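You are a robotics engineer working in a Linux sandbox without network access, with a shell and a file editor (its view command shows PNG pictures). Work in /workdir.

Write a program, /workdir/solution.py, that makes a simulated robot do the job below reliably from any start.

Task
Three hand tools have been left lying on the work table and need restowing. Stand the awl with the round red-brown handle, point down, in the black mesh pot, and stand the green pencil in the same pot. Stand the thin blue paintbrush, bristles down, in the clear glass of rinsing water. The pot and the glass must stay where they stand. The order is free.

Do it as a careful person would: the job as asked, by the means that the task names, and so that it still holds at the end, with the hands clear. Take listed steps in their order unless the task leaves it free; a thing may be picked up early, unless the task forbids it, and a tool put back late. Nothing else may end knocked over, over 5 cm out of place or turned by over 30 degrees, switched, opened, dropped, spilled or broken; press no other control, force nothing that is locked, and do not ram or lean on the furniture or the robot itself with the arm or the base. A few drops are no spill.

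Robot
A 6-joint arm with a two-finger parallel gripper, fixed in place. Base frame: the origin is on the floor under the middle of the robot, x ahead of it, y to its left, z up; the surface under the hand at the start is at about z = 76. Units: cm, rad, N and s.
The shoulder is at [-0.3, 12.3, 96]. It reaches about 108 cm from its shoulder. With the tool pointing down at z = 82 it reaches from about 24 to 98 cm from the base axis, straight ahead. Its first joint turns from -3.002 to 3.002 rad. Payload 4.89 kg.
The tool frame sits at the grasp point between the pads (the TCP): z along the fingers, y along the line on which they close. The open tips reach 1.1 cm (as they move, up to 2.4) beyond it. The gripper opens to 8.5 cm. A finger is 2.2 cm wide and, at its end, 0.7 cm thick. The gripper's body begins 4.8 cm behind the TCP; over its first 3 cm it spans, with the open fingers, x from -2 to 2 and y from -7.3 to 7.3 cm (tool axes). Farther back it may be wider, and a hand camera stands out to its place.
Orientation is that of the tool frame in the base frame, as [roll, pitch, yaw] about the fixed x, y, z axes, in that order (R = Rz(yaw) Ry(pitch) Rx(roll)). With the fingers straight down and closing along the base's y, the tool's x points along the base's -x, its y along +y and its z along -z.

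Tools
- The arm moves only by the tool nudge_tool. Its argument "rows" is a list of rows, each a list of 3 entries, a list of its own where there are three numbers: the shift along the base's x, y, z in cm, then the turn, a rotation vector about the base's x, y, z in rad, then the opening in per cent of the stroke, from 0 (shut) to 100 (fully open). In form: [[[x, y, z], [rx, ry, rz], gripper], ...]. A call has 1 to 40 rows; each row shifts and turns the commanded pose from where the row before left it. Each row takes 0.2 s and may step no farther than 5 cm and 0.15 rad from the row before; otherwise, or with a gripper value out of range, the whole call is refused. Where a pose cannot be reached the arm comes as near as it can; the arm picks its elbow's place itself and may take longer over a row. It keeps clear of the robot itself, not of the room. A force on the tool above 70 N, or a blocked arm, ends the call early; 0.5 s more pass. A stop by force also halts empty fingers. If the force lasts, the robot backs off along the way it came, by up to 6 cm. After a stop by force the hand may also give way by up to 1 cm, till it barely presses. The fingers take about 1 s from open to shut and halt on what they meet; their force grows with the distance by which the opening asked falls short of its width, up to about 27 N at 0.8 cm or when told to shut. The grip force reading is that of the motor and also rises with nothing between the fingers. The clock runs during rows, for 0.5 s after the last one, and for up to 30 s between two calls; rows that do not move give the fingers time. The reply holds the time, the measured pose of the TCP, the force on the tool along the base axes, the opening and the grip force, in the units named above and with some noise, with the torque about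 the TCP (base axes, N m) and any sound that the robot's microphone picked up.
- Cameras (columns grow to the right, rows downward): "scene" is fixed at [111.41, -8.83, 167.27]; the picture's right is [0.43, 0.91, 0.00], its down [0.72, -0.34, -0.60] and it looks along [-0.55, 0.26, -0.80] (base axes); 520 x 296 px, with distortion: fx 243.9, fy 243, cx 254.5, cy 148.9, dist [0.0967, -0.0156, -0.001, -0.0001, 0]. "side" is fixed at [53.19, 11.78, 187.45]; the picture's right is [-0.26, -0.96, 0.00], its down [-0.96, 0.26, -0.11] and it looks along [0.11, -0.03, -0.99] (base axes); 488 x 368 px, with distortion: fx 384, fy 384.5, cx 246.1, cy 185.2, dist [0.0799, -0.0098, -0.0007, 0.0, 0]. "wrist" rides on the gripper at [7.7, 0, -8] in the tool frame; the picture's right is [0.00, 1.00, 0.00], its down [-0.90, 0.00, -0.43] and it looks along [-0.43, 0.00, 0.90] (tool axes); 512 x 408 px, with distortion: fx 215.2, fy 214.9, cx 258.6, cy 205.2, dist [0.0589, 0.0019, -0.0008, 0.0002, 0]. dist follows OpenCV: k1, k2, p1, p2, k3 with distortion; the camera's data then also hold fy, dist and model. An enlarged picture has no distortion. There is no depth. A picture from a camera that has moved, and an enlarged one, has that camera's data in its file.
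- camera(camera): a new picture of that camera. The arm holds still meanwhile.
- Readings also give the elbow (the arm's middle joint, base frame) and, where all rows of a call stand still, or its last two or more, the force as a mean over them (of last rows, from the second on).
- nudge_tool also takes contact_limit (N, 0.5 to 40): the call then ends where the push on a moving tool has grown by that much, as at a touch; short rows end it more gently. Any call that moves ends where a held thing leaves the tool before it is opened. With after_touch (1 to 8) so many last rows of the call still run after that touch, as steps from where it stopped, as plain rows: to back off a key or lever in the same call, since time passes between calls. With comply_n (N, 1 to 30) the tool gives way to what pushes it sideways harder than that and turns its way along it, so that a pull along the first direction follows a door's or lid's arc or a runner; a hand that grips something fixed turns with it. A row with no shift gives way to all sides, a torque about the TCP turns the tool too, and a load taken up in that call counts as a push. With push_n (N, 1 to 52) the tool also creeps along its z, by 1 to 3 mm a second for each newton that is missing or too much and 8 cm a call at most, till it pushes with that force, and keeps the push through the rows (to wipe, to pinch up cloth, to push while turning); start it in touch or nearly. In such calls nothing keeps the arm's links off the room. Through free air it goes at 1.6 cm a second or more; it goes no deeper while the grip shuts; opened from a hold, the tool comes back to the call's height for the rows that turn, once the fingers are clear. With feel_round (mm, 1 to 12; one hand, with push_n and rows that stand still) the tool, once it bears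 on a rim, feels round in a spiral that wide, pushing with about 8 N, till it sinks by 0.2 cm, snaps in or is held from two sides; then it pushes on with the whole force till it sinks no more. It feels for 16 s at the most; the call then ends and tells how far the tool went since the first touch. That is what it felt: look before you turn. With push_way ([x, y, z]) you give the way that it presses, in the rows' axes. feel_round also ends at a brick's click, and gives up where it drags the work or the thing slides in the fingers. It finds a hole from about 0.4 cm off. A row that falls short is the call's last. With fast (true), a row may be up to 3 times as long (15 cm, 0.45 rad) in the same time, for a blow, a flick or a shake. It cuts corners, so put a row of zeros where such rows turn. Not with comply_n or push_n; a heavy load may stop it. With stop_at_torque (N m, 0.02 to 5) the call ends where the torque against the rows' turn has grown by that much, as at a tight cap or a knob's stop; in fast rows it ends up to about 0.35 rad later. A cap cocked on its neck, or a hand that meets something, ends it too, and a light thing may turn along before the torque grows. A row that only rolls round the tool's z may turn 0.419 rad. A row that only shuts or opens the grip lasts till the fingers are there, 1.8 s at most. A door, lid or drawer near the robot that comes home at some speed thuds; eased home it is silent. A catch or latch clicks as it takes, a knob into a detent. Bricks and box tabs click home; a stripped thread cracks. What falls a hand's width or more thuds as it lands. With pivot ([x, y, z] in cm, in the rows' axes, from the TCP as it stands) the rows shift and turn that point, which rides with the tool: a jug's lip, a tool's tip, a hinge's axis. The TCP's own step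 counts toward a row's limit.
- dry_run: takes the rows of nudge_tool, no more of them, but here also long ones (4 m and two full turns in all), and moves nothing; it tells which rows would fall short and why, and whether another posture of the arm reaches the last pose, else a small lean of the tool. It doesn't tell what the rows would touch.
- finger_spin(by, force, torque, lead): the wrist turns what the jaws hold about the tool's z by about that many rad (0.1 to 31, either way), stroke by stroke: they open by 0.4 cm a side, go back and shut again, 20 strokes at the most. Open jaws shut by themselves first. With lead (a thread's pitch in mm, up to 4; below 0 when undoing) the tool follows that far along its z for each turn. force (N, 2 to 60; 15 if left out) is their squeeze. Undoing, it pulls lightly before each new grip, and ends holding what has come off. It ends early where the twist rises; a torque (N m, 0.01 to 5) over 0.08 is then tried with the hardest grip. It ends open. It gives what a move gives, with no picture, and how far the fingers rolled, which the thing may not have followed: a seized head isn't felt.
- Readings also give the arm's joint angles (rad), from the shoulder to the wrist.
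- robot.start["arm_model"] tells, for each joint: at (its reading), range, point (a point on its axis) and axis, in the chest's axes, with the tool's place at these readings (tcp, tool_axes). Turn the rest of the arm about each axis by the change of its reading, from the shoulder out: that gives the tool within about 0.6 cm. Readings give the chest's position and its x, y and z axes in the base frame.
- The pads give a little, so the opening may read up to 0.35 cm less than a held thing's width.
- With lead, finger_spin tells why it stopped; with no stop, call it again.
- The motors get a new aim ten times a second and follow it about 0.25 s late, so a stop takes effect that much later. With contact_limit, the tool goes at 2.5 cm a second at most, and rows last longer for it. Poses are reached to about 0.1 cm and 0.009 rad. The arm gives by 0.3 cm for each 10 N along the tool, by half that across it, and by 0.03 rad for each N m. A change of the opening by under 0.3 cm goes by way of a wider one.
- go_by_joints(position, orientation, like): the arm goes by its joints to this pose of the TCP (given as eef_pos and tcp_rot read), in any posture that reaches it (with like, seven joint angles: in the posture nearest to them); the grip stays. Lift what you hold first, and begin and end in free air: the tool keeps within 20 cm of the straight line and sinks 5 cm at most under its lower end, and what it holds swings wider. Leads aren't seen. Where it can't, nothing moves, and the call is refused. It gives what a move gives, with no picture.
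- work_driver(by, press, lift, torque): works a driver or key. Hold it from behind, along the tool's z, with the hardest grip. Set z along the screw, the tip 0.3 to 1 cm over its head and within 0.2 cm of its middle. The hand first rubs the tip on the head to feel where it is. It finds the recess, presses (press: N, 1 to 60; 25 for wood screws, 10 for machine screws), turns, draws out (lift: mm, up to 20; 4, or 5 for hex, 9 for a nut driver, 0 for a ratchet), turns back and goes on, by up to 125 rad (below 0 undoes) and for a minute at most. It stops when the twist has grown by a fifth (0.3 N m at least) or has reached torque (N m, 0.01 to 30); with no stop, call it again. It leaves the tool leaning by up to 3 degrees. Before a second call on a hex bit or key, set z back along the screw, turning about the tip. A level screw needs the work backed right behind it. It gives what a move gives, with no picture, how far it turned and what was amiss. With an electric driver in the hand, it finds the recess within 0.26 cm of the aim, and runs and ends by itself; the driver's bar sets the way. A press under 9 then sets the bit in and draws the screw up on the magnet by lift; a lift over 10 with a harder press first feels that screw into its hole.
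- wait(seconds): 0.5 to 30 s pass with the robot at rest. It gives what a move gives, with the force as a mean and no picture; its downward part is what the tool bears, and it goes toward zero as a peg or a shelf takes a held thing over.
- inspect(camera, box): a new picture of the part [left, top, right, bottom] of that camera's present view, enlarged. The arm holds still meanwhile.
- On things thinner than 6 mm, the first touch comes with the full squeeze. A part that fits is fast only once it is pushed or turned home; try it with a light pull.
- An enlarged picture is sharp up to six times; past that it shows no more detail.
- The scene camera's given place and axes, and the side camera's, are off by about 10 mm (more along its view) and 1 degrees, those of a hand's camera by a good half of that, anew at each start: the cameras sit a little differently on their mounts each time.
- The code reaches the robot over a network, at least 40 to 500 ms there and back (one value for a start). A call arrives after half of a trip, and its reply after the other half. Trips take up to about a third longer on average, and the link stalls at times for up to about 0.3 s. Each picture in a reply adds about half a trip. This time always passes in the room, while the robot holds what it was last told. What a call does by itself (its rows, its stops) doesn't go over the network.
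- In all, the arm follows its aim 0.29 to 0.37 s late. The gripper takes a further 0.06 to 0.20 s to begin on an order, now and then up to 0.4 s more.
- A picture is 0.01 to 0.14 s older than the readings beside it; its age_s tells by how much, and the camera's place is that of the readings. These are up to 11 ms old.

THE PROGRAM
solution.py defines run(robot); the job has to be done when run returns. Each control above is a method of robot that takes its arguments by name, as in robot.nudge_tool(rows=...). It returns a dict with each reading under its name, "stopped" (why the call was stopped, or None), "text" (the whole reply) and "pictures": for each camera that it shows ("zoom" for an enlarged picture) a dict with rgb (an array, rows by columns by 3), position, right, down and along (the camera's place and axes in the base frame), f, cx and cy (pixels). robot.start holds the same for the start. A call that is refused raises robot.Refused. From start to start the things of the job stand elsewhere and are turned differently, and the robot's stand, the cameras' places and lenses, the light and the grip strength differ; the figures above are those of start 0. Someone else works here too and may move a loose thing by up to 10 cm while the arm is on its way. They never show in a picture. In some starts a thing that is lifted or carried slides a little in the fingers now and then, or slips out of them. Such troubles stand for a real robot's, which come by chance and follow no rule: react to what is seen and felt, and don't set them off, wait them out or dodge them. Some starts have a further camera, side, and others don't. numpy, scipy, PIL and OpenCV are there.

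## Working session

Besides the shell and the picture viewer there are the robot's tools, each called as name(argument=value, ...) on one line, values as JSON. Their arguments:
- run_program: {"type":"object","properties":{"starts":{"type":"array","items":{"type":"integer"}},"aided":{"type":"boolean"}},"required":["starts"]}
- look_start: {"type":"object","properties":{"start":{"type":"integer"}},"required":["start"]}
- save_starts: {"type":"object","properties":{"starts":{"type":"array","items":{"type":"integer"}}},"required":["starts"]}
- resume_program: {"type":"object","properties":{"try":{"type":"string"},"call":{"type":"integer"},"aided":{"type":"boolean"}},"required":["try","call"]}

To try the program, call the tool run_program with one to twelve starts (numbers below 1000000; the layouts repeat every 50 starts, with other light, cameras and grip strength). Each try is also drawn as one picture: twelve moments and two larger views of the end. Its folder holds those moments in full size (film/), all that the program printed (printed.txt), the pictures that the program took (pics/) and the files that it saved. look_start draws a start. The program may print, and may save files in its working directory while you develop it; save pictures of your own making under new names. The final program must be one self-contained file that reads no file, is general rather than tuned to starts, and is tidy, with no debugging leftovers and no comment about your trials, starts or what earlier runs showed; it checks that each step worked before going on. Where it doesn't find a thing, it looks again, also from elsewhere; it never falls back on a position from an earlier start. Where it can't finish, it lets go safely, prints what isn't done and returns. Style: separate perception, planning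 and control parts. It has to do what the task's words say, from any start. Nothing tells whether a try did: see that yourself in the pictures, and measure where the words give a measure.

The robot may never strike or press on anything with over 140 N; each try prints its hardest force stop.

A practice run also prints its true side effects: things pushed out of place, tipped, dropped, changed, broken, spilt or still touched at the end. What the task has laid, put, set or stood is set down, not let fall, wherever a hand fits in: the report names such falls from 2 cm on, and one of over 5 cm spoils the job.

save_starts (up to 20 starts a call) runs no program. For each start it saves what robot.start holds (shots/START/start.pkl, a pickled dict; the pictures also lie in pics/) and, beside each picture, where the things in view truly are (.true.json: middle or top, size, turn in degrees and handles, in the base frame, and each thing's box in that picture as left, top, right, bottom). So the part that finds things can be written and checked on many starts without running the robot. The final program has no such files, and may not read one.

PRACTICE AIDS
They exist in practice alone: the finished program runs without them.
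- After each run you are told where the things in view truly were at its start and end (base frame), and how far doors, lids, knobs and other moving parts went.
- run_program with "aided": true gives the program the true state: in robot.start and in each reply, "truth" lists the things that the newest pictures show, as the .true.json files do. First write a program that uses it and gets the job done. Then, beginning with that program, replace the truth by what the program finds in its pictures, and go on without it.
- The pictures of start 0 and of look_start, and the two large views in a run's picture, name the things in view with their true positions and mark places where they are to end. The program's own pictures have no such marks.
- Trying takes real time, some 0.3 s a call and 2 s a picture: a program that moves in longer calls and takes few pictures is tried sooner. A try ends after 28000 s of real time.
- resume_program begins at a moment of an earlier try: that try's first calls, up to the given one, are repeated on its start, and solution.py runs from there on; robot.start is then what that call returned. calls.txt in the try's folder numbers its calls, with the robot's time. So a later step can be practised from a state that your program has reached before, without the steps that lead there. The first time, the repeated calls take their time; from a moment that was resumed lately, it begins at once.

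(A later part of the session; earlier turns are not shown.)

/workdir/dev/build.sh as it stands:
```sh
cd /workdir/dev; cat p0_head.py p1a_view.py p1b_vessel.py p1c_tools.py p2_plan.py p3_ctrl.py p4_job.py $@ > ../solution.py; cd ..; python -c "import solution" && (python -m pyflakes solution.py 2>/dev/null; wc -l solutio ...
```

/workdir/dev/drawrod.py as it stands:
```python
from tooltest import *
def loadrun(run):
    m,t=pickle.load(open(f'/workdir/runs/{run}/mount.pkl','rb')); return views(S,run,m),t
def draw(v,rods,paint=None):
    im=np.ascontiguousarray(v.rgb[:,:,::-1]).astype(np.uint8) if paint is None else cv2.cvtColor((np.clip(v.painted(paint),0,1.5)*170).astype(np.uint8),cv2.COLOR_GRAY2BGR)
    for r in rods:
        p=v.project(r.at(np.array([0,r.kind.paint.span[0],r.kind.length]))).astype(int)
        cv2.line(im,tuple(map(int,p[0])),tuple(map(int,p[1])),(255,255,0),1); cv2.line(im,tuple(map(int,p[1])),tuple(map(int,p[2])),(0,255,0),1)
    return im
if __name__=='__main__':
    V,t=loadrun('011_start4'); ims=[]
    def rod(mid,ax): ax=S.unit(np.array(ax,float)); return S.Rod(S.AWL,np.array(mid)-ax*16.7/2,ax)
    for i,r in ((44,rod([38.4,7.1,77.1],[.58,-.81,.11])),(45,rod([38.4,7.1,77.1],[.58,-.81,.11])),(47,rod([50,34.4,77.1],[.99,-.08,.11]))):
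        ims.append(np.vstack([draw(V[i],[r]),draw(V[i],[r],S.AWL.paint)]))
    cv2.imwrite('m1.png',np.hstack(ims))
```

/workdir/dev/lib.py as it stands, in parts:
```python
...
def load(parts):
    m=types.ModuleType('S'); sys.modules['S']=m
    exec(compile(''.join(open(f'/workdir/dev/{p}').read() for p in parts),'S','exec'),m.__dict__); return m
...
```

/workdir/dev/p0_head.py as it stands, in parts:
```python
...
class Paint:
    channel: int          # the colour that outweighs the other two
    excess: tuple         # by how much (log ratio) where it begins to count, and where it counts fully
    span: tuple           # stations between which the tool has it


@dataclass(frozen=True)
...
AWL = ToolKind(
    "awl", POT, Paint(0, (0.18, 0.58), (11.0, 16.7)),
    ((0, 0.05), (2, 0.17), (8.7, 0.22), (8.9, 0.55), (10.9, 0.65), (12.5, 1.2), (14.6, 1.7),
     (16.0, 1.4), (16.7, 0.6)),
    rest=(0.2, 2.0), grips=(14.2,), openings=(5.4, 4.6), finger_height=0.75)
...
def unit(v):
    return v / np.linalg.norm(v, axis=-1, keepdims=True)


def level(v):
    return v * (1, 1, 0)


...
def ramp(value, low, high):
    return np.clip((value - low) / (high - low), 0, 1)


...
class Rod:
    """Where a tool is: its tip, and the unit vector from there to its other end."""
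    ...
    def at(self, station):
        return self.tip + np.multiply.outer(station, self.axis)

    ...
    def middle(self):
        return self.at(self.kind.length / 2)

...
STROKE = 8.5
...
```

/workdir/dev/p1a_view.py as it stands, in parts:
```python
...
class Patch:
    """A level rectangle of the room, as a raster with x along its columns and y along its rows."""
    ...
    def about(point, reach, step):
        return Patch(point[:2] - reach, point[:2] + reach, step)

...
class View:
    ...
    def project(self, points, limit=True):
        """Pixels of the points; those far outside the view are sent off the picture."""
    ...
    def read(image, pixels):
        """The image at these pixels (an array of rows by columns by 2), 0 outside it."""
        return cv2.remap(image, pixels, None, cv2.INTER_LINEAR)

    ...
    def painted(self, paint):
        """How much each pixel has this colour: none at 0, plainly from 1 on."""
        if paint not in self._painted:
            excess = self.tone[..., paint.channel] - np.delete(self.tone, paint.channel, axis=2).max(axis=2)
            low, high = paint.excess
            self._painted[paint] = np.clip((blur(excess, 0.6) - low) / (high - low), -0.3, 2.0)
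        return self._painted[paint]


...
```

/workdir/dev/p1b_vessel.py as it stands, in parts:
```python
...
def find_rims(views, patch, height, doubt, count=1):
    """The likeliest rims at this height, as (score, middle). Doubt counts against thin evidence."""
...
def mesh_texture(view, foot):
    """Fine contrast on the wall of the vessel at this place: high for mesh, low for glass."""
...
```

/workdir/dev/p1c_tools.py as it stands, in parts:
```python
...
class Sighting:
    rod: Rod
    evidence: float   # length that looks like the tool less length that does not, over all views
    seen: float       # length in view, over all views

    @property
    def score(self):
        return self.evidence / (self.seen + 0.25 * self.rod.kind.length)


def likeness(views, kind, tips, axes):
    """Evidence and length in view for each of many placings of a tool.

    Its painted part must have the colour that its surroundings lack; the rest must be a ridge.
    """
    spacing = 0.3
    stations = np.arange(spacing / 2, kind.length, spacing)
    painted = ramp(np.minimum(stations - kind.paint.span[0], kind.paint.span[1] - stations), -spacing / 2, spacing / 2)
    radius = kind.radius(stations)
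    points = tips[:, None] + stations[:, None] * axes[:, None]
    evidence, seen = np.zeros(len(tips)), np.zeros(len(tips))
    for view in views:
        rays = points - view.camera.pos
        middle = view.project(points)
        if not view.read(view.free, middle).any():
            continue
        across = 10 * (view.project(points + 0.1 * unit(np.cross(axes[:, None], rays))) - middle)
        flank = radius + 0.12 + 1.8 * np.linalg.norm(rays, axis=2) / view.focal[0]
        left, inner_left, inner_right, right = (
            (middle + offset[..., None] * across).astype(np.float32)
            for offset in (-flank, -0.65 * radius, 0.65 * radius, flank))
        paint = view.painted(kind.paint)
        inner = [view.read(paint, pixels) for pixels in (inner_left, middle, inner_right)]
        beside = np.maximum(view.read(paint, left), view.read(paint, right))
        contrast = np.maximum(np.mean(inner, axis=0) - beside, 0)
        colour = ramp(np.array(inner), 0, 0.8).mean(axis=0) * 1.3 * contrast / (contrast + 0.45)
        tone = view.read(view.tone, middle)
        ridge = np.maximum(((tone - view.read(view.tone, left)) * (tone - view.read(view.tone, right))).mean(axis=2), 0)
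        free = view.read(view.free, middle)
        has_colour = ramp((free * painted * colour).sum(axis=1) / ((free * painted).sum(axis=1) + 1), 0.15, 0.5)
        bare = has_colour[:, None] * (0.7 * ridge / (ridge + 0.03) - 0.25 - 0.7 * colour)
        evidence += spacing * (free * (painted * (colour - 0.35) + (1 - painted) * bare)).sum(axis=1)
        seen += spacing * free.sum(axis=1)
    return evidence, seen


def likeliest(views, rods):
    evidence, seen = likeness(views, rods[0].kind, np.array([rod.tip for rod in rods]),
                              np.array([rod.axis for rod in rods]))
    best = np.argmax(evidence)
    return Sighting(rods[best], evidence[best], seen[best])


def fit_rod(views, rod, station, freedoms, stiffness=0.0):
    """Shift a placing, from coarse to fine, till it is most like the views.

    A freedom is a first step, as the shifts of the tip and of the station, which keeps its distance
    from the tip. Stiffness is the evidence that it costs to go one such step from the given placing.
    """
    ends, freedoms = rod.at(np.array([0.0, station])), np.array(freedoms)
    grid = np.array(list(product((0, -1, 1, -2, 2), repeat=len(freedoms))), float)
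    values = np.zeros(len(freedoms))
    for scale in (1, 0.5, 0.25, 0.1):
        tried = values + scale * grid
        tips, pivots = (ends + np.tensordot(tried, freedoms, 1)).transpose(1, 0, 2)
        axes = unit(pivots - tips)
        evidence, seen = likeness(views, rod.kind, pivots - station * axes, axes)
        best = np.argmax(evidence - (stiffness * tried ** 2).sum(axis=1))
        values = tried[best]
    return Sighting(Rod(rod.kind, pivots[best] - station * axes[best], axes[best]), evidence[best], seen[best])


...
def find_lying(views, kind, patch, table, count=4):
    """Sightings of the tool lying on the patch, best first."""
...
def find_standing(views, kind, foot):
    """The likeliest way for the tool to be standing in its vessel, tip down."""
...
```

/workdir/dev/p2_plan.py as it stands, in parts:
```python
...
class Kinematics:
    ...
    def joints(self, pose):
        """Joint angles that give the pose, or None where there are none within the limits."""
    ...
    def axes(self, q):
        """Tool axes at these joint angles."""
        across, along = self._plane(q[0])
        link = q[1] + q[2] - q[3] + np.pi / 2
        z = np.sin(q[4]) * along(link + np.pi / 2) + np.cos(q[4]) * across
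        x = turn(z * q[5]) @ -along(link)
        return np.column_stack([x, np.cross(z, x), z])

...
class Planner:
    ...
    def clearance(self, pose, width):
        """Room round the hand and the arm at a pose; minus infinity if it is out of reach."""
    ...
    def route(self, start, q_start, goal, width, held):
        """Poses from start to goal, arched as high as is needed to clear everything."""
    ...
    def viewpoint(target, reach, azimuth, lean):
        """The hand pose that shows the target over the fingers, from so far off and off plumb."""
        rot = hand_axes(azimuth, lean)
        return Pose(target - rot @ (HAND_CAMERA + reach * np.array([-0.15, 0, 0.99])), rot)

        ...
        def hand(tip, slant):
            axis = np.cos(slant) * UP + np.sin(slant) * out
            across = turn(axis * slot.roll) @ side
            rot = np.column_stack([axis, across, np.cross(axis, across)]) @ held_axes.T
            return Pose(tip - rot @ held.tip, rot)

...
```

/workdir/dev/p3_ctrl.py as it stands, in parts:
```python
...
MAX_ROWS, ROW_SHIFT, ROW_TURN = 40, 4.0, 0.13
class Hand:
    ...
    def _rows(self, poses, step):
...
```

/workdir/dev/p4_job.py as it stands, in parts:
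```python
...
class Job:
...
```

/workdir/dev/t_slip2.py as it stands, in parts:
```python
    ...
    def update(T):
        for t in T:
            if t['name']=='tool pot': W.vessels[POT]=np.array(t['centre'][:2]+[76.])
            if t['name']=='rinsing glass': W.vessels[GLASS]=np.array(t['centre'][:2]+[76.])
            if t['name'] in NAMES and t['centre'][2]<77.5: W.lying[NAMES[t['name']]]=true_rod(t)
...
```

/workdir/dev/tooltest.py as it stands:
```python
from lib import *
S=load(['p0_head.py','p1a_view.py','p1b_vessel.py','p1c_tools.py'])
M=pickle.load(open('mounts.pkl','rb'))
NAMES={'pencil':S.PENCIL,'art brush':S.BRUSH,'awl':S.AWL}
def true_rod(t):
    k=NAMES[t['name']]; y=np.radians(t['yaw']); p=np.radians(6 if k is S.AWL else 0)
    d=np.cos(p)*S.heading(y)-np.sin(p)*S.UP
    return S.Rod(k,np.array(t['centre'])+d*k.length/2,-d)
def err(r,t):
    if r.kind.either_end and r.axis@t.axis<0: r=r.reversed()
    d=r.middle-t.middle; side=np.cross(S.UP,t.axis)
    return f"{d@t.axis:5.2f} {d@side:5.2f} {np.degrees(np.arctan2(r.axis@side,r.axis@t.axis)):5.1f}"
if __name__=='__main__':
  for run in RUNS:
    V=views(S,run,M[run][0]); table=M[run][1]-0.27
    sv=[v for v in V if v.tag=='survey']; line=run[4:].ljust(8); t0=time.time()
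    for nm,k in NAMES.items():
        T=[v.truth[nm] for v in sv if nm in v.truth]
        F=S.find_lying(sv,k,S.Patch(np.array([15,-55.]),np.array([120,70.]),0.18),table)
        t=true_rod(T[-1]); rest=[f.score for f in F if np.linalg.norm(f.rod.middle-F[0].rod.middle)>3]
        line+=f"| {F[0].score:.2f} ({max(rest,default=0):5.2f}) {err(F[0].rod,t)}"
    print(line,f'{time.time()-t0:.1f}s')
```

View /workdir/dev/m1.png

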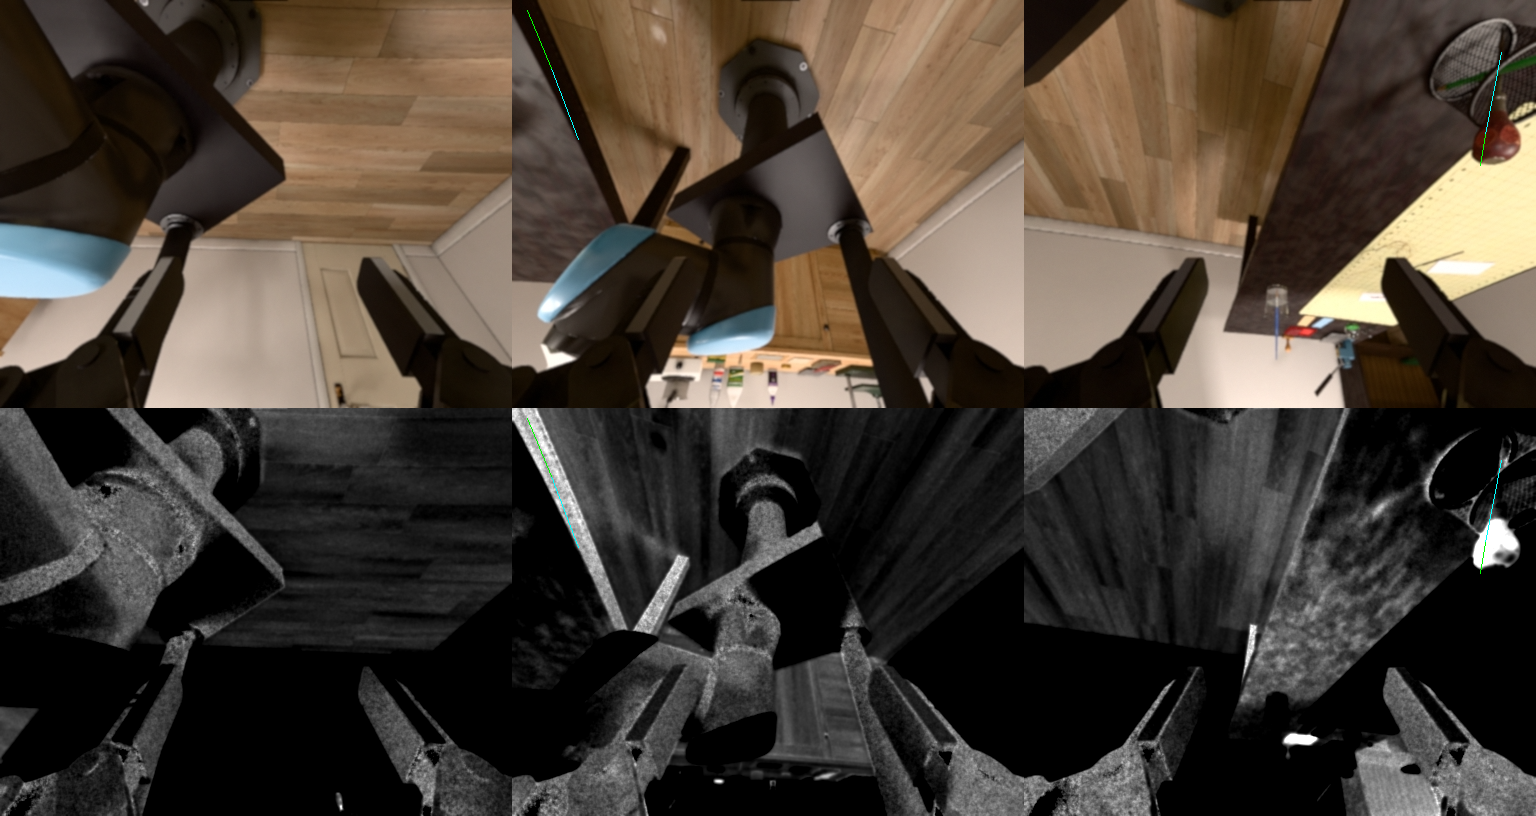

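```bash
cd /workdir/dev; python - <<'E'
import re
s=open('p1c_tools.py').read()
s=s.replace('''    seen: float       # length in view, over all views

    @property
    def score(self):
        return self.evidence / (self.seen + 0.25 * self.rod.kind.length)
''','''    seen: float       # length in view, over all views
    colour: float     # how plainly its paint shows in the second best view, or in the only one

    @property
    def score(self):
        return self.evidence / (self.seen + 0.25 * self.rod.kind.length)
''')
s=s.replace('''    """Evidence and length in view for each of many placings of a tool.
''','''    """Evidence, length in view and colour (see Sighting), with a row for each of many placings of a tool.
''')
s=s.replace('''    evidence, seen = np.zeros(len(tips)), np.zeros(len(tips))
    for view in views:
''','''    evidence, seen, shown = np.zeros(len(tips)), np.zeros(len(tips)), np.zeros((len(views), len(tips)))
    for index, view in enumerate(views):
''')
s=s.replace('''        has_colour = ramp((free * painted * colour).sum(axis=1) / ((free * painted).sum(axis=1) + 1), 0.15, 0.5)
        bare = has_colour[:, None] * (0.7 * ridge / (ridge + 0.03) - 0.25 - 0.7 * colour)
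''','''        shown[index] = (free * painted * colour).sum(axis=1) / ((free * painted).sum(axis=1) + 1)
        bare = ramp(shown[index], 0.15, 0.5)[:, None] * (0.7 * ridge / (ridge + 0.03) - 0.25 - 0.7 * colour)
''')
s=s.replace('''    return evidence, seen

''','''    return np.column_stack([evidence, seen, np.sort(shown, axis=0)[-2:].min(axis=0)])

''')
s=s.replace('''    evidence, seen = likeness(views, rods[0].kind, np.array([rod.tip for rod in rods]),
                              np.array([rod.axis for rod in rods]))
    best = np.argmax(evidence)
    return Sighting(rods[best], evidence[best], seen[best])
''','''    rows = likeness(views, rods[0].kind, np.array([rod.tip for rod in rods]), np.array([rod.axis for rod in rods]))
    best = np.argmax(rows[:, 0])
    return Sighting(rods[best], *rows[best])
''')
s=s.replace('''        evidence, seen = likeness(views, rod.kind, pivots - station * axes, axes)
        best = np.argmax(evidence - (stiffness * tried ** 2).sum(axis=1))
        values = tried[best]
    return Sighting(Rod(rod.kind, pivots[best] - station * axes[best], axes[best]), evidence[best], seen[best])
''','''        rows = likeness(views, rod.kind, pivots - station * axes, axes)
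        best = np.argmax(rows[:, 0] - (stiffness * tried ** 2).sum(axis=1))
        values = tried[best]
    return Sighting(Rod(rod.kind, pivots[best] - station * axes[best], axes[best]), *rows[best])
''')
open('p1c_tools.py','w').write(s)
E
cat > bench.py <<'E'
# benchmark on logged full runs (aided logs): standing and lying decisions
from drawrod import *
import collections
RUN2=sys.argv[1].split(',') if len(sys.argv)>1 and sys.argv[1]!='-' else sorted(os.path.basename(p) for p in glob.glob('/workdir/runs/011_*'))
what=sys.argv[2] if len(sys.argv)>2 else 'stand,lying'
D=collections.defaultdict(list)
VN={S.POT:'tool pot',S.GLASS:'rinsing glass'}
for run in RUN2:
    V,table=loadrun(run); T={}; i=0
    while i<len(V):
        v=V[i]; w=v.tag.split()[-1]; n=1
        if w in('check_vessel','identify_vessel','search','survey'):
            while i+n<len(V) and V[i+n].tag==v.tag and n<(8 if w=='survey' else 2): n+=1
        G=V[i:i+n]
        for g in G: T.update(g.truth)
        z=lambda nm: T[nm]['centre'][2]
        if w in('check_vessel','identify_vessel') and n==2 and 'stand' in what:
            aim=v.camera.pos+33*v.camera.rot[:,2]
            ves=min(VN,key=lambda k: np.linalg.norm((np.array(T[VN[k]]['centre'])-aim)[:2])); foot=np.array(T[VN[ves]]['centre'][:2]+[table])
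            r=S.find_rims(G,S.Patch.about(foot,17,0.12),table+ves.rim,0.3,3); D['rim',ves.name].append([r[0][0],r[1][0],np.linalg.norm((r[0][1]-foot)[:2])])
            for nm,k in NAMES.items():
                if k.vessel is not ves: continue
                c=np.array(T[nm]['centre']); present=c[2]>80 and np.linalg.norm((c-foot)[:2])<5
                f=S.find_standing(G,k,foot); D['stand',nm,present].append([f.score,f.colour,np.linalg.norm(f.rod.middle-c) if present else 0])
                if (present and f.colour<0.4) or (not present and f.colour>0.15): print(run,i,nm,present,round(f.score,2),round(f.colour,2))
        if w in('search','survey','hover_over') and 'lying' in what:
            for nm,k in NAMES.items():
                if nm not in T: continue
                aim=v.camera.pos+v.camera.rot[:,2]*(table-v.camera.pos[2])/v.camera.rot[2,2]
                if w=='hover_over':
                    if z(nm)>79 or np.linalg.norm((v.hand.pos-T[nm]['centre'])[:2])>12: continue
                    aim=np.array(T[nm]['centre'])
                if w=='survey' and i>10 and k is not S.AWL: continue
                F=S.find_lying(G,k,S.Patch(np.array([10,-60.]),np.array([120,75.]),0.18) if w=='survey' else S.Patch.about(aim,28 if n>1 else 22,0.15),table)
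                seen=False
                for f in F:
                    e=np.linalg.norm(f.rod.middle-T[nm]['centre']) if z(nm)<79 else 99
                    if e<1.5 and not seen: D['lying',nm,w,True].append([f.score,f.colour,e]); seen=True
                    elif e>9: 
                        D['lying',nm,w,False].append([f.score,f.colour,0])
                        if f.score>0.08 and f.colour>0.2: print(run,i,w,nm,round(f.score,2),round(f.colour,2),f.rod.middle.round(1))
        i+=n
for key,d in sorted(D.items(),key=str):
    d=np.array(d); print(str(key).ljust(46),len(d),' | '.join(f'{a:5.2f} {m:5.2f} {b:5.2f}' for a,m,b in zip(d.min(0),np.median(d,0),d.max(0))))
E
(time python bench.py - stand > o0.txt 2>&1 &  python bench.py - lying > o1.txt 2>&1; wait); cat o0.txt o1.txt
```

```text
011_start10 34 awl True 0.11 0.03
011_start11 34 awl True 0.14 0.15
011_start19 45 awl True 0.14 0.16
011_start4 70 pencil True 0.49 0.0
011_start4 70 awl True 0.16 0.0
011_start4 72 art brush True 0.36 0.0
011_start7 42 awl True 0.05 0.06
011_start7 46 awl True 0.12 0.06
011_start7 64 awl True 0.08 0.09
011_start7 68 awl True 0.05 0.26
011_start7 92 awl True 0.11 0.07
011_start7 108 awl True 0.06 0.25
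011_start7 112 pencil True 0.28 0.0
011_start7 112 awl True 0.22 0.0
011_start7 114 art brush True 0.36 0.0
('rim', 'glass')                               29  0.31  0.45  0.59 |  0.18  0.19  0.30 |  0.01  0.09  0.24
('rim', 'mesh pot')                            41  0.43  0.48  0.70 |  0.16  0.22  0.35 |  0.02  0.08  0.17
('stand', 'art brush', np.False_)              8 -0.23 -0.23 -0.22 |  0.00  0.00  0.00 |  0.00  0.00  0.00
('stand', 'art brush', np.True_)               21  0.22  0.36  0.50 |  0.00  0.71  0.96 |  0.06  0.13  0.61
('stand', 'awl', np.False_)                    16 -0.10 -0.08 -0.03 |  0.00  0.03  0.13 |  0.00  0.00  0.00
('stand', 'awl', np.True_)                     25  0.05  0.14  0.36 |  0.00  0.41  0.81 |  0.08  0.39  1.24
('stand', 'pencil', np.False_)                 8 -0.25 -0.25 -0.19 |  0.00  0.00  0.00 |  0.00  0.00  0.00
('stand', 'pencil', np.True_)                  33  0.24  0.44  0.54 |  0.00  0.81  0.98 |  0.03  0.21  0.43
011_start3 0 survey awl 0.08 0.8 [64.  53.8 77.1]
011_start4 51 search pencil 0.13 0.51 [38.6 27.3 76.3]
011_start4 51 search pencil 0.11 0.51 [42.8 27.8 76.3]
011_start4 51 search pencil 0.11 0.51 [43.1 27.8 76.3]
011_start4 51 search awl 0.13 0.64 [38.5 24.5 77.1]
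011_start7 48 survey awl 0.1 0.53 [69.7 62.9 77. ]
011_start7 82 survey awl 0.13 0.76 [67.  65.1 77. ]
011_start7 94 survey awl 0.13 0.73 [61.1 65.1 77. ]
011_start7 94 survey awl 0.09 0.38 [71.9 76.1 77. ]
('lying', 'art brush', 'hover_over', True)     10  0.45  0.47  0.52 |  0.97  1.02  1.06 |  0.09  0.16  0.34
('lying', 'art brush', 'search', False)        8  0.09  0.12  0.13 |  0.00  0.00  0.00 |  0.00  0.00  0.00
('lying', 'art brush', 'search', True)         2  0.54  0.54  0.54 |  0.98  0.98  0.98 |  0.10  0.11  0.13
('lying', 'art brush', 'survey', True)         8  0.49  0.56  0.57 |  0.93  1.02  1.04 |  0.07  0.12  0.15
('lying', 'awl', 'hover_over', False)          24 -0.08 -0.03  0.08 |  0.11  0.23  0.39 |  0.00  0.00  0.00
('lying', 'awl', 'hover_over', True)           8  0.33  0.35  0.37 |  0.77  0.86  0.91 |  0.06  0.09  0.22
('lying', 'awl', 'search', False)              74 -0.12 -0.03  0.28 |  0.00  0.10  0.64 |  0.00  0.00  0.00
('lying', 'awl', 'search', True)               2  0.31  0.31  0.31 |  0.64  0.64  0.65 |  0.34  0.35  0.35
('lying', 'awl', 'survey', False)              51 -0.06  0.01  0.13 |  0.00  0.32  0.80 |  0.00  0.00  0.00
('lying', 'awl', 'survey', True)               9  0.28  0.33  0.39 |  0.55  0.74  0.85 |  0.04  0.19  0.69
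('lying', 'pencil', 'hover_over', True)        8  0.47  0.52  0.53 |  0.96  1.03  1.05 |  0.25  0.39  0.58
('lying', 'pencil', 'search', False)           24 -0.09  0.08  0.13 |  0.00  0.00  0.51 |  0.00  0.00  0.00
('lying', 'pencil', 'survey', True)            8  0.42  0.58  0.61 |  0.99  1.01  1.04 |  0.26  0.44  0.62
real	1m1.014s
user	0m53.329s
sys	0m3.358s
```

```bash
cd /workdir/dev; cat > x1.py <<'E'
from drawrod import *
ims=[]
for run,i in (('011_start10',34),('011_start11',34),('011_start19',45),('011_start7',42),('011_start7',46)):
    V,t=loadrun(run); G=V[i:i+2]; foot=np.array(G[0].truth['tool pot']['centre'][:2]+[t]); f=S.find_standing(G,S.AWL,foot); col=[]
    for v in G:
        c=v.project((foot+9*S.UP)[None])[0].astype(int); sl=np.s_[max(c[1]-55,0):max(c[1]-55,0)+110,c[0]-55:c[0]+55]
        sh=S.likeness([v],S.AWL,f.rod.tip[None],f.rod.axis[None])[0]; ang=np.degrees(np.arccos(S.unit(v.camera.pos-f.rod.at(14.6))@f.rod.axis))
        a=cv2.resize(np.hstack([draw(v,[])[sl],draw(v,[f.rod],S.AWL.paint)[sl]]),None,fx=1.5,fy=1.5); cv2.putText(a,f'{sh[2]:.2f} {ang:.0f}deg',(3,14),0,0.5,(0,255,255),1); col.append(a)
    ims.append(np.vstack(col))
cv2.imwrite('m1.png',np.hstack(ims))
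E
python x1.py
```

```text
(no output)
```

View /workdir/dev/m1.png

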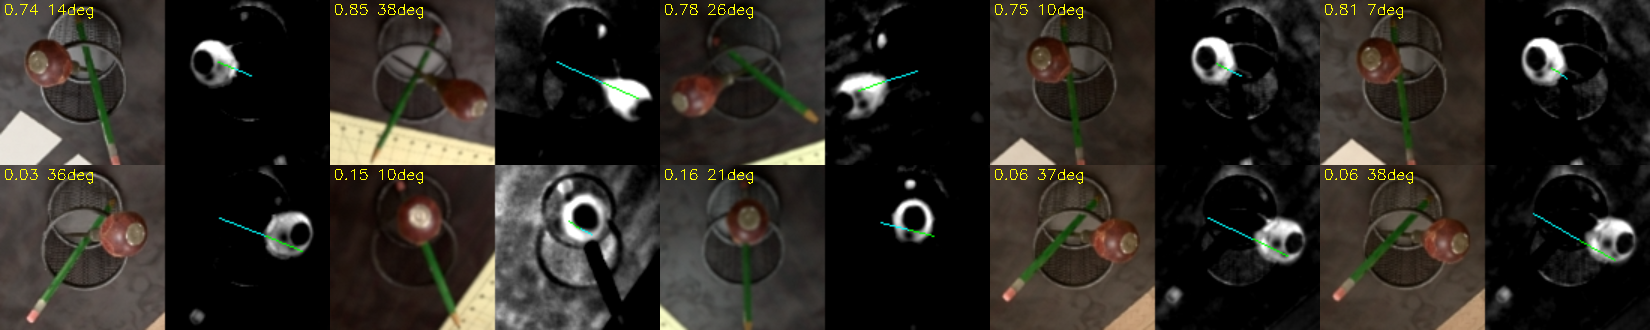

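```bash
cd /workdir/dev; python - <<'E'
s=open('p1c_tools.py').read()
old=s[s.index('    radius = kind.radius(stations)\n'):s.index('def likeliest')]
new='''    own_radius = kind.radius(stations)
    from_widest = stations - stations[np.argmax(own_radius)]
    points = tips[:, None] + stations[:, None] * axes[:, None]
    evidence, seen, shown = np.zeros(len(tips)), np.zeros(len(tips)), np.zeros((len(views), len(tips)))
    for index, view in enumerate(views):
        middle = view.project(points)
        free = view.read(view.free, middle)
        if not free.any():
            continue
        rays = points - view.camera.pos
        normal = np.cross(axes[:, None], unit(rays))
        bulge = np.sqrt(np.maximum(own_radius.max() ** 2 - from_widest ** 2 * (normal ** 2).sum(axis=2), 0))
        radius = np.maximum(own_radius, bulge)   # seen from its end, the widest part hides others
        free *= np.maximum(painted, bulge < own_radius + 0.2)
        across = 10 * (view.project(points + 0.1 * unit(normal)) - middle)
        flank = radius + 0.12 + 1.8 * np.linalg.norm(rays, axis=2) / view.focal[0]
        left, inner_left, inner_right, right = (
            (middle + offset[..., None] * across).astype(np.float32)
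            for offset in (-flank, -0.65 * radius, 0.65 * radius, flank))
        paint = view.painted(kind.paint)
        inner = [view.read(paint, pixels) for pixels in (inner_left, middle, inner_right)]
        beside = np.maximum(view.read(paint, left), view.read(paint, right))
        contrast = np.maximum(np.mean(inner, axis=0) - beside, 0)
        colour = ramp(np.array(inner), 0, 0.8).mean(axis=0) * 1.3 * contrast / (contrast + 0.45)
        tone = view.read(view.tone, middle)
        ridge = np.maximum(((tone - view.read(view.tone, left)) * (tone - view.read(view.tone, right))).mean(axis=2), 0)
        shown[index] = (free * painted * colour).sum(axis=1) / ((free * painted).sum(axis=1) + 1)
        bare = ramp(shown[index], 0.15, 0.5)[:, None] * (0.7 * ridge / (ridge + 0.03) - 0.25 - 0.7 * colour)
        evidence += spacing * (free * (painted * (colour - 0.35) + (1 - painted) * bare)).sum(axis=1)
        seen += spacing * free.sum(axis=1)
    return np.column_stack([evidence, seen, np.sort(shown, axis=0)[-2:].min(axis=0)])


'''
s=s.replace(old,new)
open('p1c_tools.py','w').write(s)
b=open('bench.py').read()
b=b.replace("while i+n<len(V) and V[i+n].tag==v.tag and n<(8 if w=='survey' else 2): n+=1","""aimof=lambda v: v.camera.pos+33*v.camera.rot[:,2]
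            while i+n<len(V) and V[i+n].tag==v.tag and n<(8 if w=='survey' else 2) and (w=='survey' or np.linalg.norm((aimof(v)-aimof(V[i+n]))[:2])<15): n+=1""")
open('bench.py','w').write(b)
E
(python bench.py - stand > o0.txt 2>&1 &  python x1.py; wait); cat o0.txt
```

```text
011_start11 34 awl True 0.24 0.24
('rim', 'glass')                               29  0.31  0.45  0.59 |  0.18  0.19  0.30 |  0.01  0.09  0.19
('rim', 'mesh pot')                            41  0.43  0.48  0.70 |  0.16  0.22  0.35 |  0.02  0.08  0.17
('stand', 'art brush', np.False_)              8 -0.23 -0.23 -0.22 |  0.00  0.00  0.00 |  0.00  0.00  0.00
('stand', 'art brush', np.True_)               21  0.22  0.35  0.50 |  0.49  0.71  0.96 |  0.06  0.13  0.27
('stand', 'awl', np.False_)                    16 -0.12 -0.09 -0.03 |  0.00  0.02  0.11 |  0.00  0.00  0.00
('stand', 'awl', np.True_)                     25  0.10  0.19  0.36 |  0.24  0.55  0.81 |  0.08  0.30  0.84
('stand', 'pencil', np.False_)                 8 -0.25 -0.25 -0.19 |  0.00  0.00  0.00 |  0.00  0.00  0.00
('stand', 'pencil', np.True_)                  33  0.24  0.44  0.54 |  0.43  0.81  0.98 |  0.03  0.20  0.33
```

```bash
cd /workdir/dev; python - <<'E'
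s=open('p1a_view.py').read()
s=s.replace('''            excess = self.tone[..., paint.channel] - np.delete(self.tone, paint.channel, axis=2).max(axis=2)
''','''            tone = np.log(self.rgb + paint.dark)
            excess = tone[..., paint.channel] - np.delete(tone, paint.channel, axis=2).max(axis=2)
''')
open('p1a_view.py','w').write(s)
s=open('p0_head.py').read()
s=s.replace('''    span: tuple           # stations between which the tool has it
''','''    span: tuple           # stations between which the tool has it
    dark: float = 5.0     # pixel value under which a tint means little
''')
open('p0_head.py','w').write(s)
b=open('bench.py').read()
b=b.replace("D=collections.defaultdict(list)","""D=collections.defaultdict(list)
if os.environ.get('AWL'):
    a=list(map(float,os.environ['AWL'].split(','))); object.__setattr__(S.AWL,'paint',S.Paint(0,(a[0],a[1]),(11.0,16.7),a[2])); NAMES={'awl':S.AWL}""")
open('bench.py','w').write(b)
E
for A in 0.18,0.58,5 0.14,0.48,20 0.11,0.40,40; do for G in 0 1; do (AWL=$A DEG=$G python bench.py - stand,lying | grep "awl'" > o$G.txt 2>&1) & done; wait; echo "== $A"; paste -d'\n' o0.txt o1.txt | cut -c1-90; done
```

```text
== 0.18,0.58,5
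('lying', 'awl', 'hover_over', False)          24 -0.08 -0.04  0.08 |  0.11  0.23  0.39 | 
('lying', 'awl', 'hover_over', False)          24 -0.08 -0.03  0.09 |  0.13  0.25  0.45 | 
('lying', 'awl', 'hover_over', True)           8  0.33  0.35  0.37 |  0.77  0.86  0.91 |  
('lying', 'awl', 'hover_over', True)           8  0.29  0.33  0.37 |  0.61  0.83  0.91 |  
('lying', 'awl', 'search', False)              74 -0.12 -0.03  0.29 |  0.00  0.10  0.64 | 
('lying', 'awl', 'search', False)              68 -0.14 -0.04  0.12 |  0.00  0.07  0.62 | 
('lying', 'awl', 'search', True)               2  0.30  0.31  0.31 |  0.64  0.64  0.64 |  
('lying', 'awl', 'search', True)               2  0.19  0.20  0.20 |  0.44  0.46  0.48 |  
('lying', 'awl', 'survey', False)              51 -0.06  0.01  0.13 |  0.00  0.33  0.80 | 
('lying', 'awl', 'survey', False)              51 -0.09 -0.01  0.12 |  0.00  0.18  0.86 | 
('lying', 'awl', 'survey', True)               9  0.28  0.33  0.39 |  0.55  0.73  0.85 |  
('lying', 'awl', 'survey', True)               9  0.15  0.30  0.40 |  0.44  0.69  0.83 |  
('stand', 'awl', np.False_)                    16 -0.12 -0.09 -0.03 |  0.00  0.02  0.11 | 
('stand', 'awl', np.False_)                    16 -0.15 -0.09 -0.02 |  0.00  0.03  0.17 | 
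('stand', 'awl', np.True_)                     25  0.10  0.19  0.36 |  0.24  0.55  0.81 | 
('stand', 'awl', np.True_)                     25  0.05  0.16  0.34 |  0.15  0.51  0.81 | 
== 0.14,0.48,20
('lying', 'awl', 'hover_over', False)          21 -0.10 -0.06 -0.01 |  0.05  0.12  0.22 | 
('lying', 'awl', 'hover_over', False)          14 -0.12 -0.07 -0.04 |  0.09  0.13  0.19 | 
('lying', 'awl', 'hover_over', True)           8  0.32  0.35  0.36 |  0.73  0.84  0.88 |  
('lying', 'awl', 'hover_over', True)           8  0.28  0.32  0.36 |  0.57  0.77  0.87 |  
('lying', 'awl', 'search', False)              74 -0.18 -0.05  0.11 |  0.00  0.05  0.60 | 
('lying', 'awl', 'search', False)              52 -0.14 -0.05  0.09 |  0.00  0.02  0.56 | 
('lying', 'awl', 'search', True)               2  0.29  0.29  0.29 |  0.60  0.61  0.62 |  
('lying', 'awl', 'search', True)               2  0.14  0.14  0.15 |  0.36  0.38  0.39 |  
('lying', 'awl', 'survey', False)              51 -0.17 -0.03  0.13 |  0.00  0.20  0.80 | 
('lying', 'awl', 'survey', False)              47 -0.21 -0.05  0.09 |  0.00  0.17  0.82 | 
('lying', 'awl', 'survey', True)               9  0.28  0.33  0.37 |  0.56  0.73  0.82 |  
('lying', 'awl', 'survey', True)               9  0.15  0.29  0.39 |  0.44  0.64  0.79 |  
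('stand', 'awl', np.False_)                    16 -0.12 -0.09 -0.08 |  0.00  0.02  0.07 | 
('stand', 'awl', np.False_)                    16 -0.13 -0.10 -0.07 |  0.00  0.01  0.06 | 
('stand', 'awl', np.True_)                     25  0.16  0.22  0.34 |  0.50  0.66  0.76 | 
('stand', 'awl', np.True_)                     25  0.05  0.17  0.34 |  0.17  0.52  0.76 | 
== 0.11,0.40,40
('lying', 'awl', 'hover_over', False)          14 -0.16 -0.08 -0.06 |  0.02  0.06  0.11 | 
('lying', 'awl', 'hover_over', False)          6 -0.13 -0.08 -0.06 |  0.05  0.07  0.11 |  
('lying', 'awl', 'hover_over', True)           8  0.31  0.34  0.35 |  0.69  0.78  0.84 |  
('lying', 'awl', 'hover_over', True)           8  0.22  0.30  0.35 |  0.46  0.70  0.83 |  
('lying', 'awl', 'search', False)              74 -0.18 -0.05  0.08 |  0.00  0.03  0.52 | 
('lying', 'awl', 'search', False)              41 -0.17 -0.05  0.06 |  0.00  0.03  0.49 | 
('lying', 'awl', 'search', True)               2  0.27  0.28  0.28 |  0.54  0.55  0.56 |  
('lying', 'awl', 'search', True)               2  0.08  0.08  0.09 |  0.29  0.30  0.30 |  
('lying', 'awl', 'survey', False)              51 -0.18 -0.02  0.13 |  0.00  0.20  0.78 | 
('lying', 'awl', 'survey', False)              45 -0.18 -0.04  0.12 |  0.00  0.18  0.78 | 
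('lying', 'awl', 'survey', True)               9  0.27  0.32  0.35 |  0.56  0.68  0.76 |  
('lying', 'awl', 'survey', True)               9  0.14  0.29  0.37 |  0.42  0.61  0.74 |  
('stand', 'awl', np.False_)                    16 -0.13 -0.10 -0.08 |  0.00  0.01  0.06 | 
('stand', 'awl', np.False_)                    16 -0.11 -0.10 -0.09 |  0.00  0.01  0.04 | 
('stand', 'awl', np.True_)                     25  0.17  0.22  0.33 |  0.48  0.65  0.76 | 
('stand', 'awl', np.True_)                     25  0.04  0.15  0.33 |  0.15  0.47  0.73 | 
```

```bash
cd /workdir/dev; sed -i 's/Paint(0, (0.18, 0.58), (11.0, 16.7))/Paint(0, (0.14, 0.48), (11.0, 16.7), dark=20.0)/' p0_head.py; cat > x2.py <<'E'
from drawrod import *
for run in sorted(os.path.basename(p) for p in glob.glob('/workdir/runs/011_*'))+['010_start2']:
    V,t=loadrun(run); T={}; line=run[4:]
    for i,v in enumerate(V):
        T.update(v.truth)
        if 'zoom' in v.tag:
            aim=v.camera.pos+v.camera.rot[:,2]*(t+6-v.camera.pos[2])/v.camera.rot[2,2]
            P=S.Patch.about(aim,8,0.1); h=t+9.4
            a=S.find_rims(V[i-2:i],P,h,0.3,2); b=S.find_rims([v],P,h,0.15,2); c=S.find_rims(V[i-2:i+1],P,h,0.45,2)
            line+=f" | two {a[0][0]:.2f}/{a[1][0]:.2f} zoom {b[0][0]:.2f}/{b[1][0]:.2f} all {c[0][0]:.2f}/{c[1][0]:.2f} tex {S.mesh_texture(v,S.level(a[0][1])+t*S.UP):.3f}"
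    print(line)
E
python x2.py; grep -h "find_rims" /workdir/runs/01[01]_*/trace.txt | awk '$0 ~ /cpu [2-9]/' | cut -c1-130
```

```text
start0 | two 0.17/0.13 zoom 0.23/0.05 all 0.15/0.12 tex 0.005 | two 0.14/0.12 zoom 0.05/0.03 all 0.12/0.11 tex 0.006
start10 | two 0.17/0.17 zoom 0.23/0.09 all 0.15/0.14 tex 0.005 | two 0.26/0.23 zoom 0.00/0.00 all 0.22/0.21 tex 0.004
start11 | two 0.18/0.16 zoom 0.29/0.15 all 0.16/0.15 tex 0.000 | two 0.27/0.27 zoom 0.00/0.00 all 0.24/0.23 tex 0.000
start19 | two 0.17/0.12 zoom 0.24/0.21 all 0.17/0.11 tex 0.045 | two 0.17/0.11 zoom 0.19/0.13 all 0.14/0.10 tex 0.007 | two 0.15/0.15 zoom 0.29/0.24 all 0.16/0.15 tex 0.004
start3 | two 0.15/0.13 zoom 0.23/0.16 all 0.13/0.13 tex 0.000 | two 0.14/0.12 zoom 0.12/0.05 all 0.12/0.11 tex 0.000
start4 | two 0.19/0.17 zoom 0.30/0.20 all 0.17/0.16 tex 0.005 | two 0.16/0.11 zoom 0.11/0.05 all 0.14/0.10 tex 0.004
start5 | two 0.24/0.14 zoom 0.23/0.07 all 0.20/0.14 tex 0.007 | two 0.12/0.11 zoom 0.13/0.05 all 0.11/0.10 tex 0.008
start7 | two 0.14/0.13 zoom 0.11/0.06 all 0.12/0.11 tex 0.011 | two 0.17/0.14 zoom 0.14/0.07 all 0.15/0.12 tex 0.000
start2 | two 0.19/0.14 zoom 0.22/0.12 all 0.17/0.13 tex 0.083 | two 0.17/0.12 zoom 0.15/0.07 all 0.15/0.12 tex 0.003
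[  30.0]     find_rims [(0.52, [38.44, 18.48, 85.33]), (0.35, [74.19, -5.26, 85.33]), (0.23, [57.04, 72.5, 85.33])] cpu 2.56
[  32.0]     find_rims [(0.47, [42.51, 33.4, 85.36]), (0.43, [84.11, -8.23, 85.36]), (0.22, [12.32, 5.2, 85.36])] cpu 2.71
[  30.1]     find_rims [(0.46, [97.99, -19.02, 85.46]), (0.44, [37.78, 35.81, 85.46]), (0.27, [63.02, 72.62, 85.46])] cpu 2.63
[  29.0]     find_rims [(0.6, [59.57, 20.12, 85.3]), (0.31, [98.81, -26.14, 85.3]), (0.23, [12.38, 5.19, 85.3])] cpu 2.58
[  38.7]     find_rims [(0.58, [47.67, 15.48, 85.46]), (0.4, [80.38, -9.22, 85.46]), (0.23, [65.33, 69.97, 85.46])] cpu 2.50
[ 258.7]     find_rims [(0.45, [47.73, 15.49, 85.46]), (0.33, [80.5, -9.32, 85.46]), (0.23, [75.37, 61.31, 85.46])] cpu 2.42
[  31.0]     find_rims [(0.59, [69.03, 4.82, 85.35]), (0.41, [78.22, -30.69, 85.35]), (0.24, [48.73, -20.11, 85.35])] cpu 2.69
[  31.4]     find_rims [(0.47, [40.79, 31.4, 85.36]), (0.37, [90.37, -23.88, 85.36]), (0.28, [62.95, 72.43, 85.36])] cpu 2.57
[  32.0]     find_rims [(0.59, [61.54, 3.79, 85.39]), (0.44, [84.14, -13.39, 85.39]), (0.21, [12.62, 5.14, 85.39])] cpu 2.52
[  33.7]     find_rims [(0.44, [32.49, 37.18, 85.32]), (0.42, [92.99, -15.85, 85.32]), (0.22, [62.95, 72.66, 85.32])] cpu 2.59
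```

```bash
cd /workdir/dev; python - <<'E'
s=open('x2.py').read()
s=s.replace("aim=v.camera.pos+v.camera.rot[:,2]*(t+6-v.camera.pos[2])/v.camera.rot[2,2]","ray=v.camera.rot@np.r_[(np.array(v.rgb.shape[1::-1])/2-v.centre)/v.focal,1]; aim=v.camera.pos+ray*(t+6-v.camera.pos[2])/ray[2]")
open('x2.py','w').write(s)
E
python x2.py; DEG=1 python x2.py
```

```text
start0 | two 0.63/0.20 zoom 0.55/0.24 all 0.60/0.20 tex 0.157 | two 0.53/0.17 zoom 0.62/0.22 all 0.56/0.17 tex 0.012
start10 | two 0.55/0.18 zoom 0.68/0.22 all 0.58/0.15 tex 0.013 | two 0.67/0.26 zoom 0.61/0.24 all 0.65/0.22 tex 0.242
start11 | two 0.68/0.17 zoom 0.62/0.29 all 0.66/0.19 tex 0.163 | two 0.45/0.17 zoom 0.66/0.30 all 0.52/0.18 tex 0.007
start19 | two 0.65/0.22 zoom 0.57/0.28 all 0.62/0.19 tex 0.103 | two 0.44/0.18 zoom 0.58/0.18 all 0.48/0.14 tex 0.006 | two 0.34/0.21 zoom 0.55/0.25 all 0.38/0.20 tex 0.009
start3 | two 0.62/0.19 zoom 0.59/0.39 all 0.60/0.21 tex 0.173 | two 0.45/0.18 zoom 0.58/0.36 all 0.49/0.20 tex 0.013
start4 | two 0.61/0.19 zoom 0.53/0.27 all 0.58/0.20 tex 0.092 | two 0.54/0.20 zoom 0.67/0.22 all 0.58/0.18 tex 0.007
start5 | two 0.59/0.34 zoom 0.51/0.29 all 0.55/0.29 tex 0.192 | two 0.48/0.20 zoom 0.60/0.23 all 0.52/0.20 tex 0.021
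start7 | two 0.55/0.19 zoom 0.50/0.27 all 0.52/0.20 tex 0.175 | two 0.58/0.16 zoom 0.66/0.29 all 0.60/0.18 tex 0.017
start2 | two 0.62/0.18 zoom 0.60/0.30 all 0.60/0.17 tex 0.166 | two 0.46/0.22 zoom 0.59/0.27 all 0.50/0.24 tex 0.014
start0 | two 0.61/0.19 zoom 0.55/0.24 all 0.59/0.20 tex 0.156 | two 0.51/0.16 zoom 0.62/0.22 all 0.55/0.17 tex 0.014
start10 | two 0.54/0.17 zoom 0.70/0.22 all 0.59/0.16 tex 0.011 | two 0.68/0.29 zoom 0.64/0.24 all 0.67/0.25 tex 0.155
start11 | two 0.67/0.17 zoom 0.62/0.29 all 0.65/0.19 tex 0.148 | two 0.43/0.16 zoom 0.66/0.30 all 0.50/0.18 tex 0.009
start19 | two 0.64/0.23 zoom 0.58/0.28 all 0.61/0.19 tex 0.083 | two 0.45/0.18 zoom 0.58/0.19 all 0.49/0.15 tex 0.008 | two 0.32/0.21 zoom 0.55/0.26 all 0.37/0.20 tex 0.010
start3 | two 0.62/0.18 zoom 0.61/0.39 all 0.61/0.21 tex 0.127 | two 0.42/0.18 zoom 0.61/0.35 all 0.48/0.20 tex 0.013
start4 | two 0.59/0.18 zoom 0.53/0.27 all 0.56/0.18 tex 0.085 | two 0.53/0.20 zoom 0.67/0.22 all 0.57/0.18 tex 0.009
start5 | two 0.53/0.30 zoom 0.53/0.29 all 0.52/0.26 tex 0.132 | two 0.47/0.17 zoom 0.61/0.22 all 0.52/0.18 tex 0.024
start7 | two 0.55/0.17 zoom 0.50/0.26 all 0.52/0.19 tex 0.136 | two 0.55/0.16 zoom 0.65/0.29 all 0.58/0.19 tex 0.021
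start2 | two 0.62/0.18 zoom 0.61/0.30 all 0.61/0.18 tex 0.119 | two 0.47/0.24 zoom 0.62/0.26 all 0.52/0.25 tex 0.014
```

```bash
cd /workdir/dev; cat > t_dry.py <<'E'


import pickle as _pickle
def run(robot):
    job = Job(robot); P = job.planner; out = []
    for target in ((32, 37, 85), (41, 31, 85), (38, 10, 85), (45, 47, 76), (30, 20, 76)):
        target = np.array(target, float)
        bearing = np.arctan2(target[1] - P.arm.base[1], target[0] - P.arm.base[0])
        for twist, lean in product(np.linspace(-2.8, 2.8, 9), (-0.35, -0.15, -0.55, -0.8, 0.2)):
            pose = P.viewpoint(target, 33, bearing + np.pi + twist, lean)
            if P.clearance(pose, STROKE) > 3:
                try: poses = P.route(job.hand.pose, job.hand.joints, pose, 8.5, None)
                except Setback: continue
                rows = job.hand._rows(poses, ROW_SHIFT)[:40]
                text = robot.dry_run(rows=rows)
                out.append((target, twist, lean, [(p.pos, p.rot) for p in poses], [P.arm.joints(p) for p in poses], len(rows), text))
    _pickle.dump(out, open('dry.pkl', 'wb'))
    print(len(out), sum('would fall short' in o[-1] for o in out))
E
sh build.sh t_dry.py
```

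```text
1411 solution.py
```

run_program(starts=[0], aided=true)

```text
start 0: the program ran to its end; ended at 46 s after 192 calls; force stops 0; side effects: none; picture: runs/012_start0/film.png
truly, at the start (base frame, cm): awl middle [87.3, 28.0, 77.1], turned -60.0 degrees; tool pot middle [42.6, 33.4, 80.9], turned 168.0 degrees; art brush middle [66.2, 12.3, 76.5], turned 151.0 degrees; rinsing glass middle [84.3, -8.2, 80.6], turned 176.0 degrees; pencil middle [58.5, -3.1, 76.4], turned -68.0 degrees
truly, at the end (base frame, cm): awl middle [87.3, 28.0, 77.1], turned -60.0 degrees; tool pot middle [42.6, 33.4, 80.9], turned 168.0 degrees; art brush middle [66.2, 12.3, 76.5], turned 151.0 degrees; rinsing glass middle [84.3, -8.2, 80.6], turned 176.0 degrees; pencil middle [58.5, -3.1, 76.4], turned -68.0 degrees
192 12
```

```bash
cd /workdir/dev; python - <<'E'
import pickle,numpy as np
O=pickle.load(open('../runs/012_start0/dry.pkl','rb'))
for t,tw,le,poses,qs,n,text in O:
    if 'would fall short' in text: print(t,round(tw,1),le,poses[-1][0].round(1),qs[-1].round(2),n,text[:260].replace('\n',' '))
ok=np.array([o[4][-1] for o in O if 'would fall short' not in o[-1]]); print(ok.min(0).round(2),ok.max(0).round(2))
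E
```

```text
Traceback (most recent call last):
  File "<stdin>", line 4, in <module>
KeyError: slice(None, 260, None)
```

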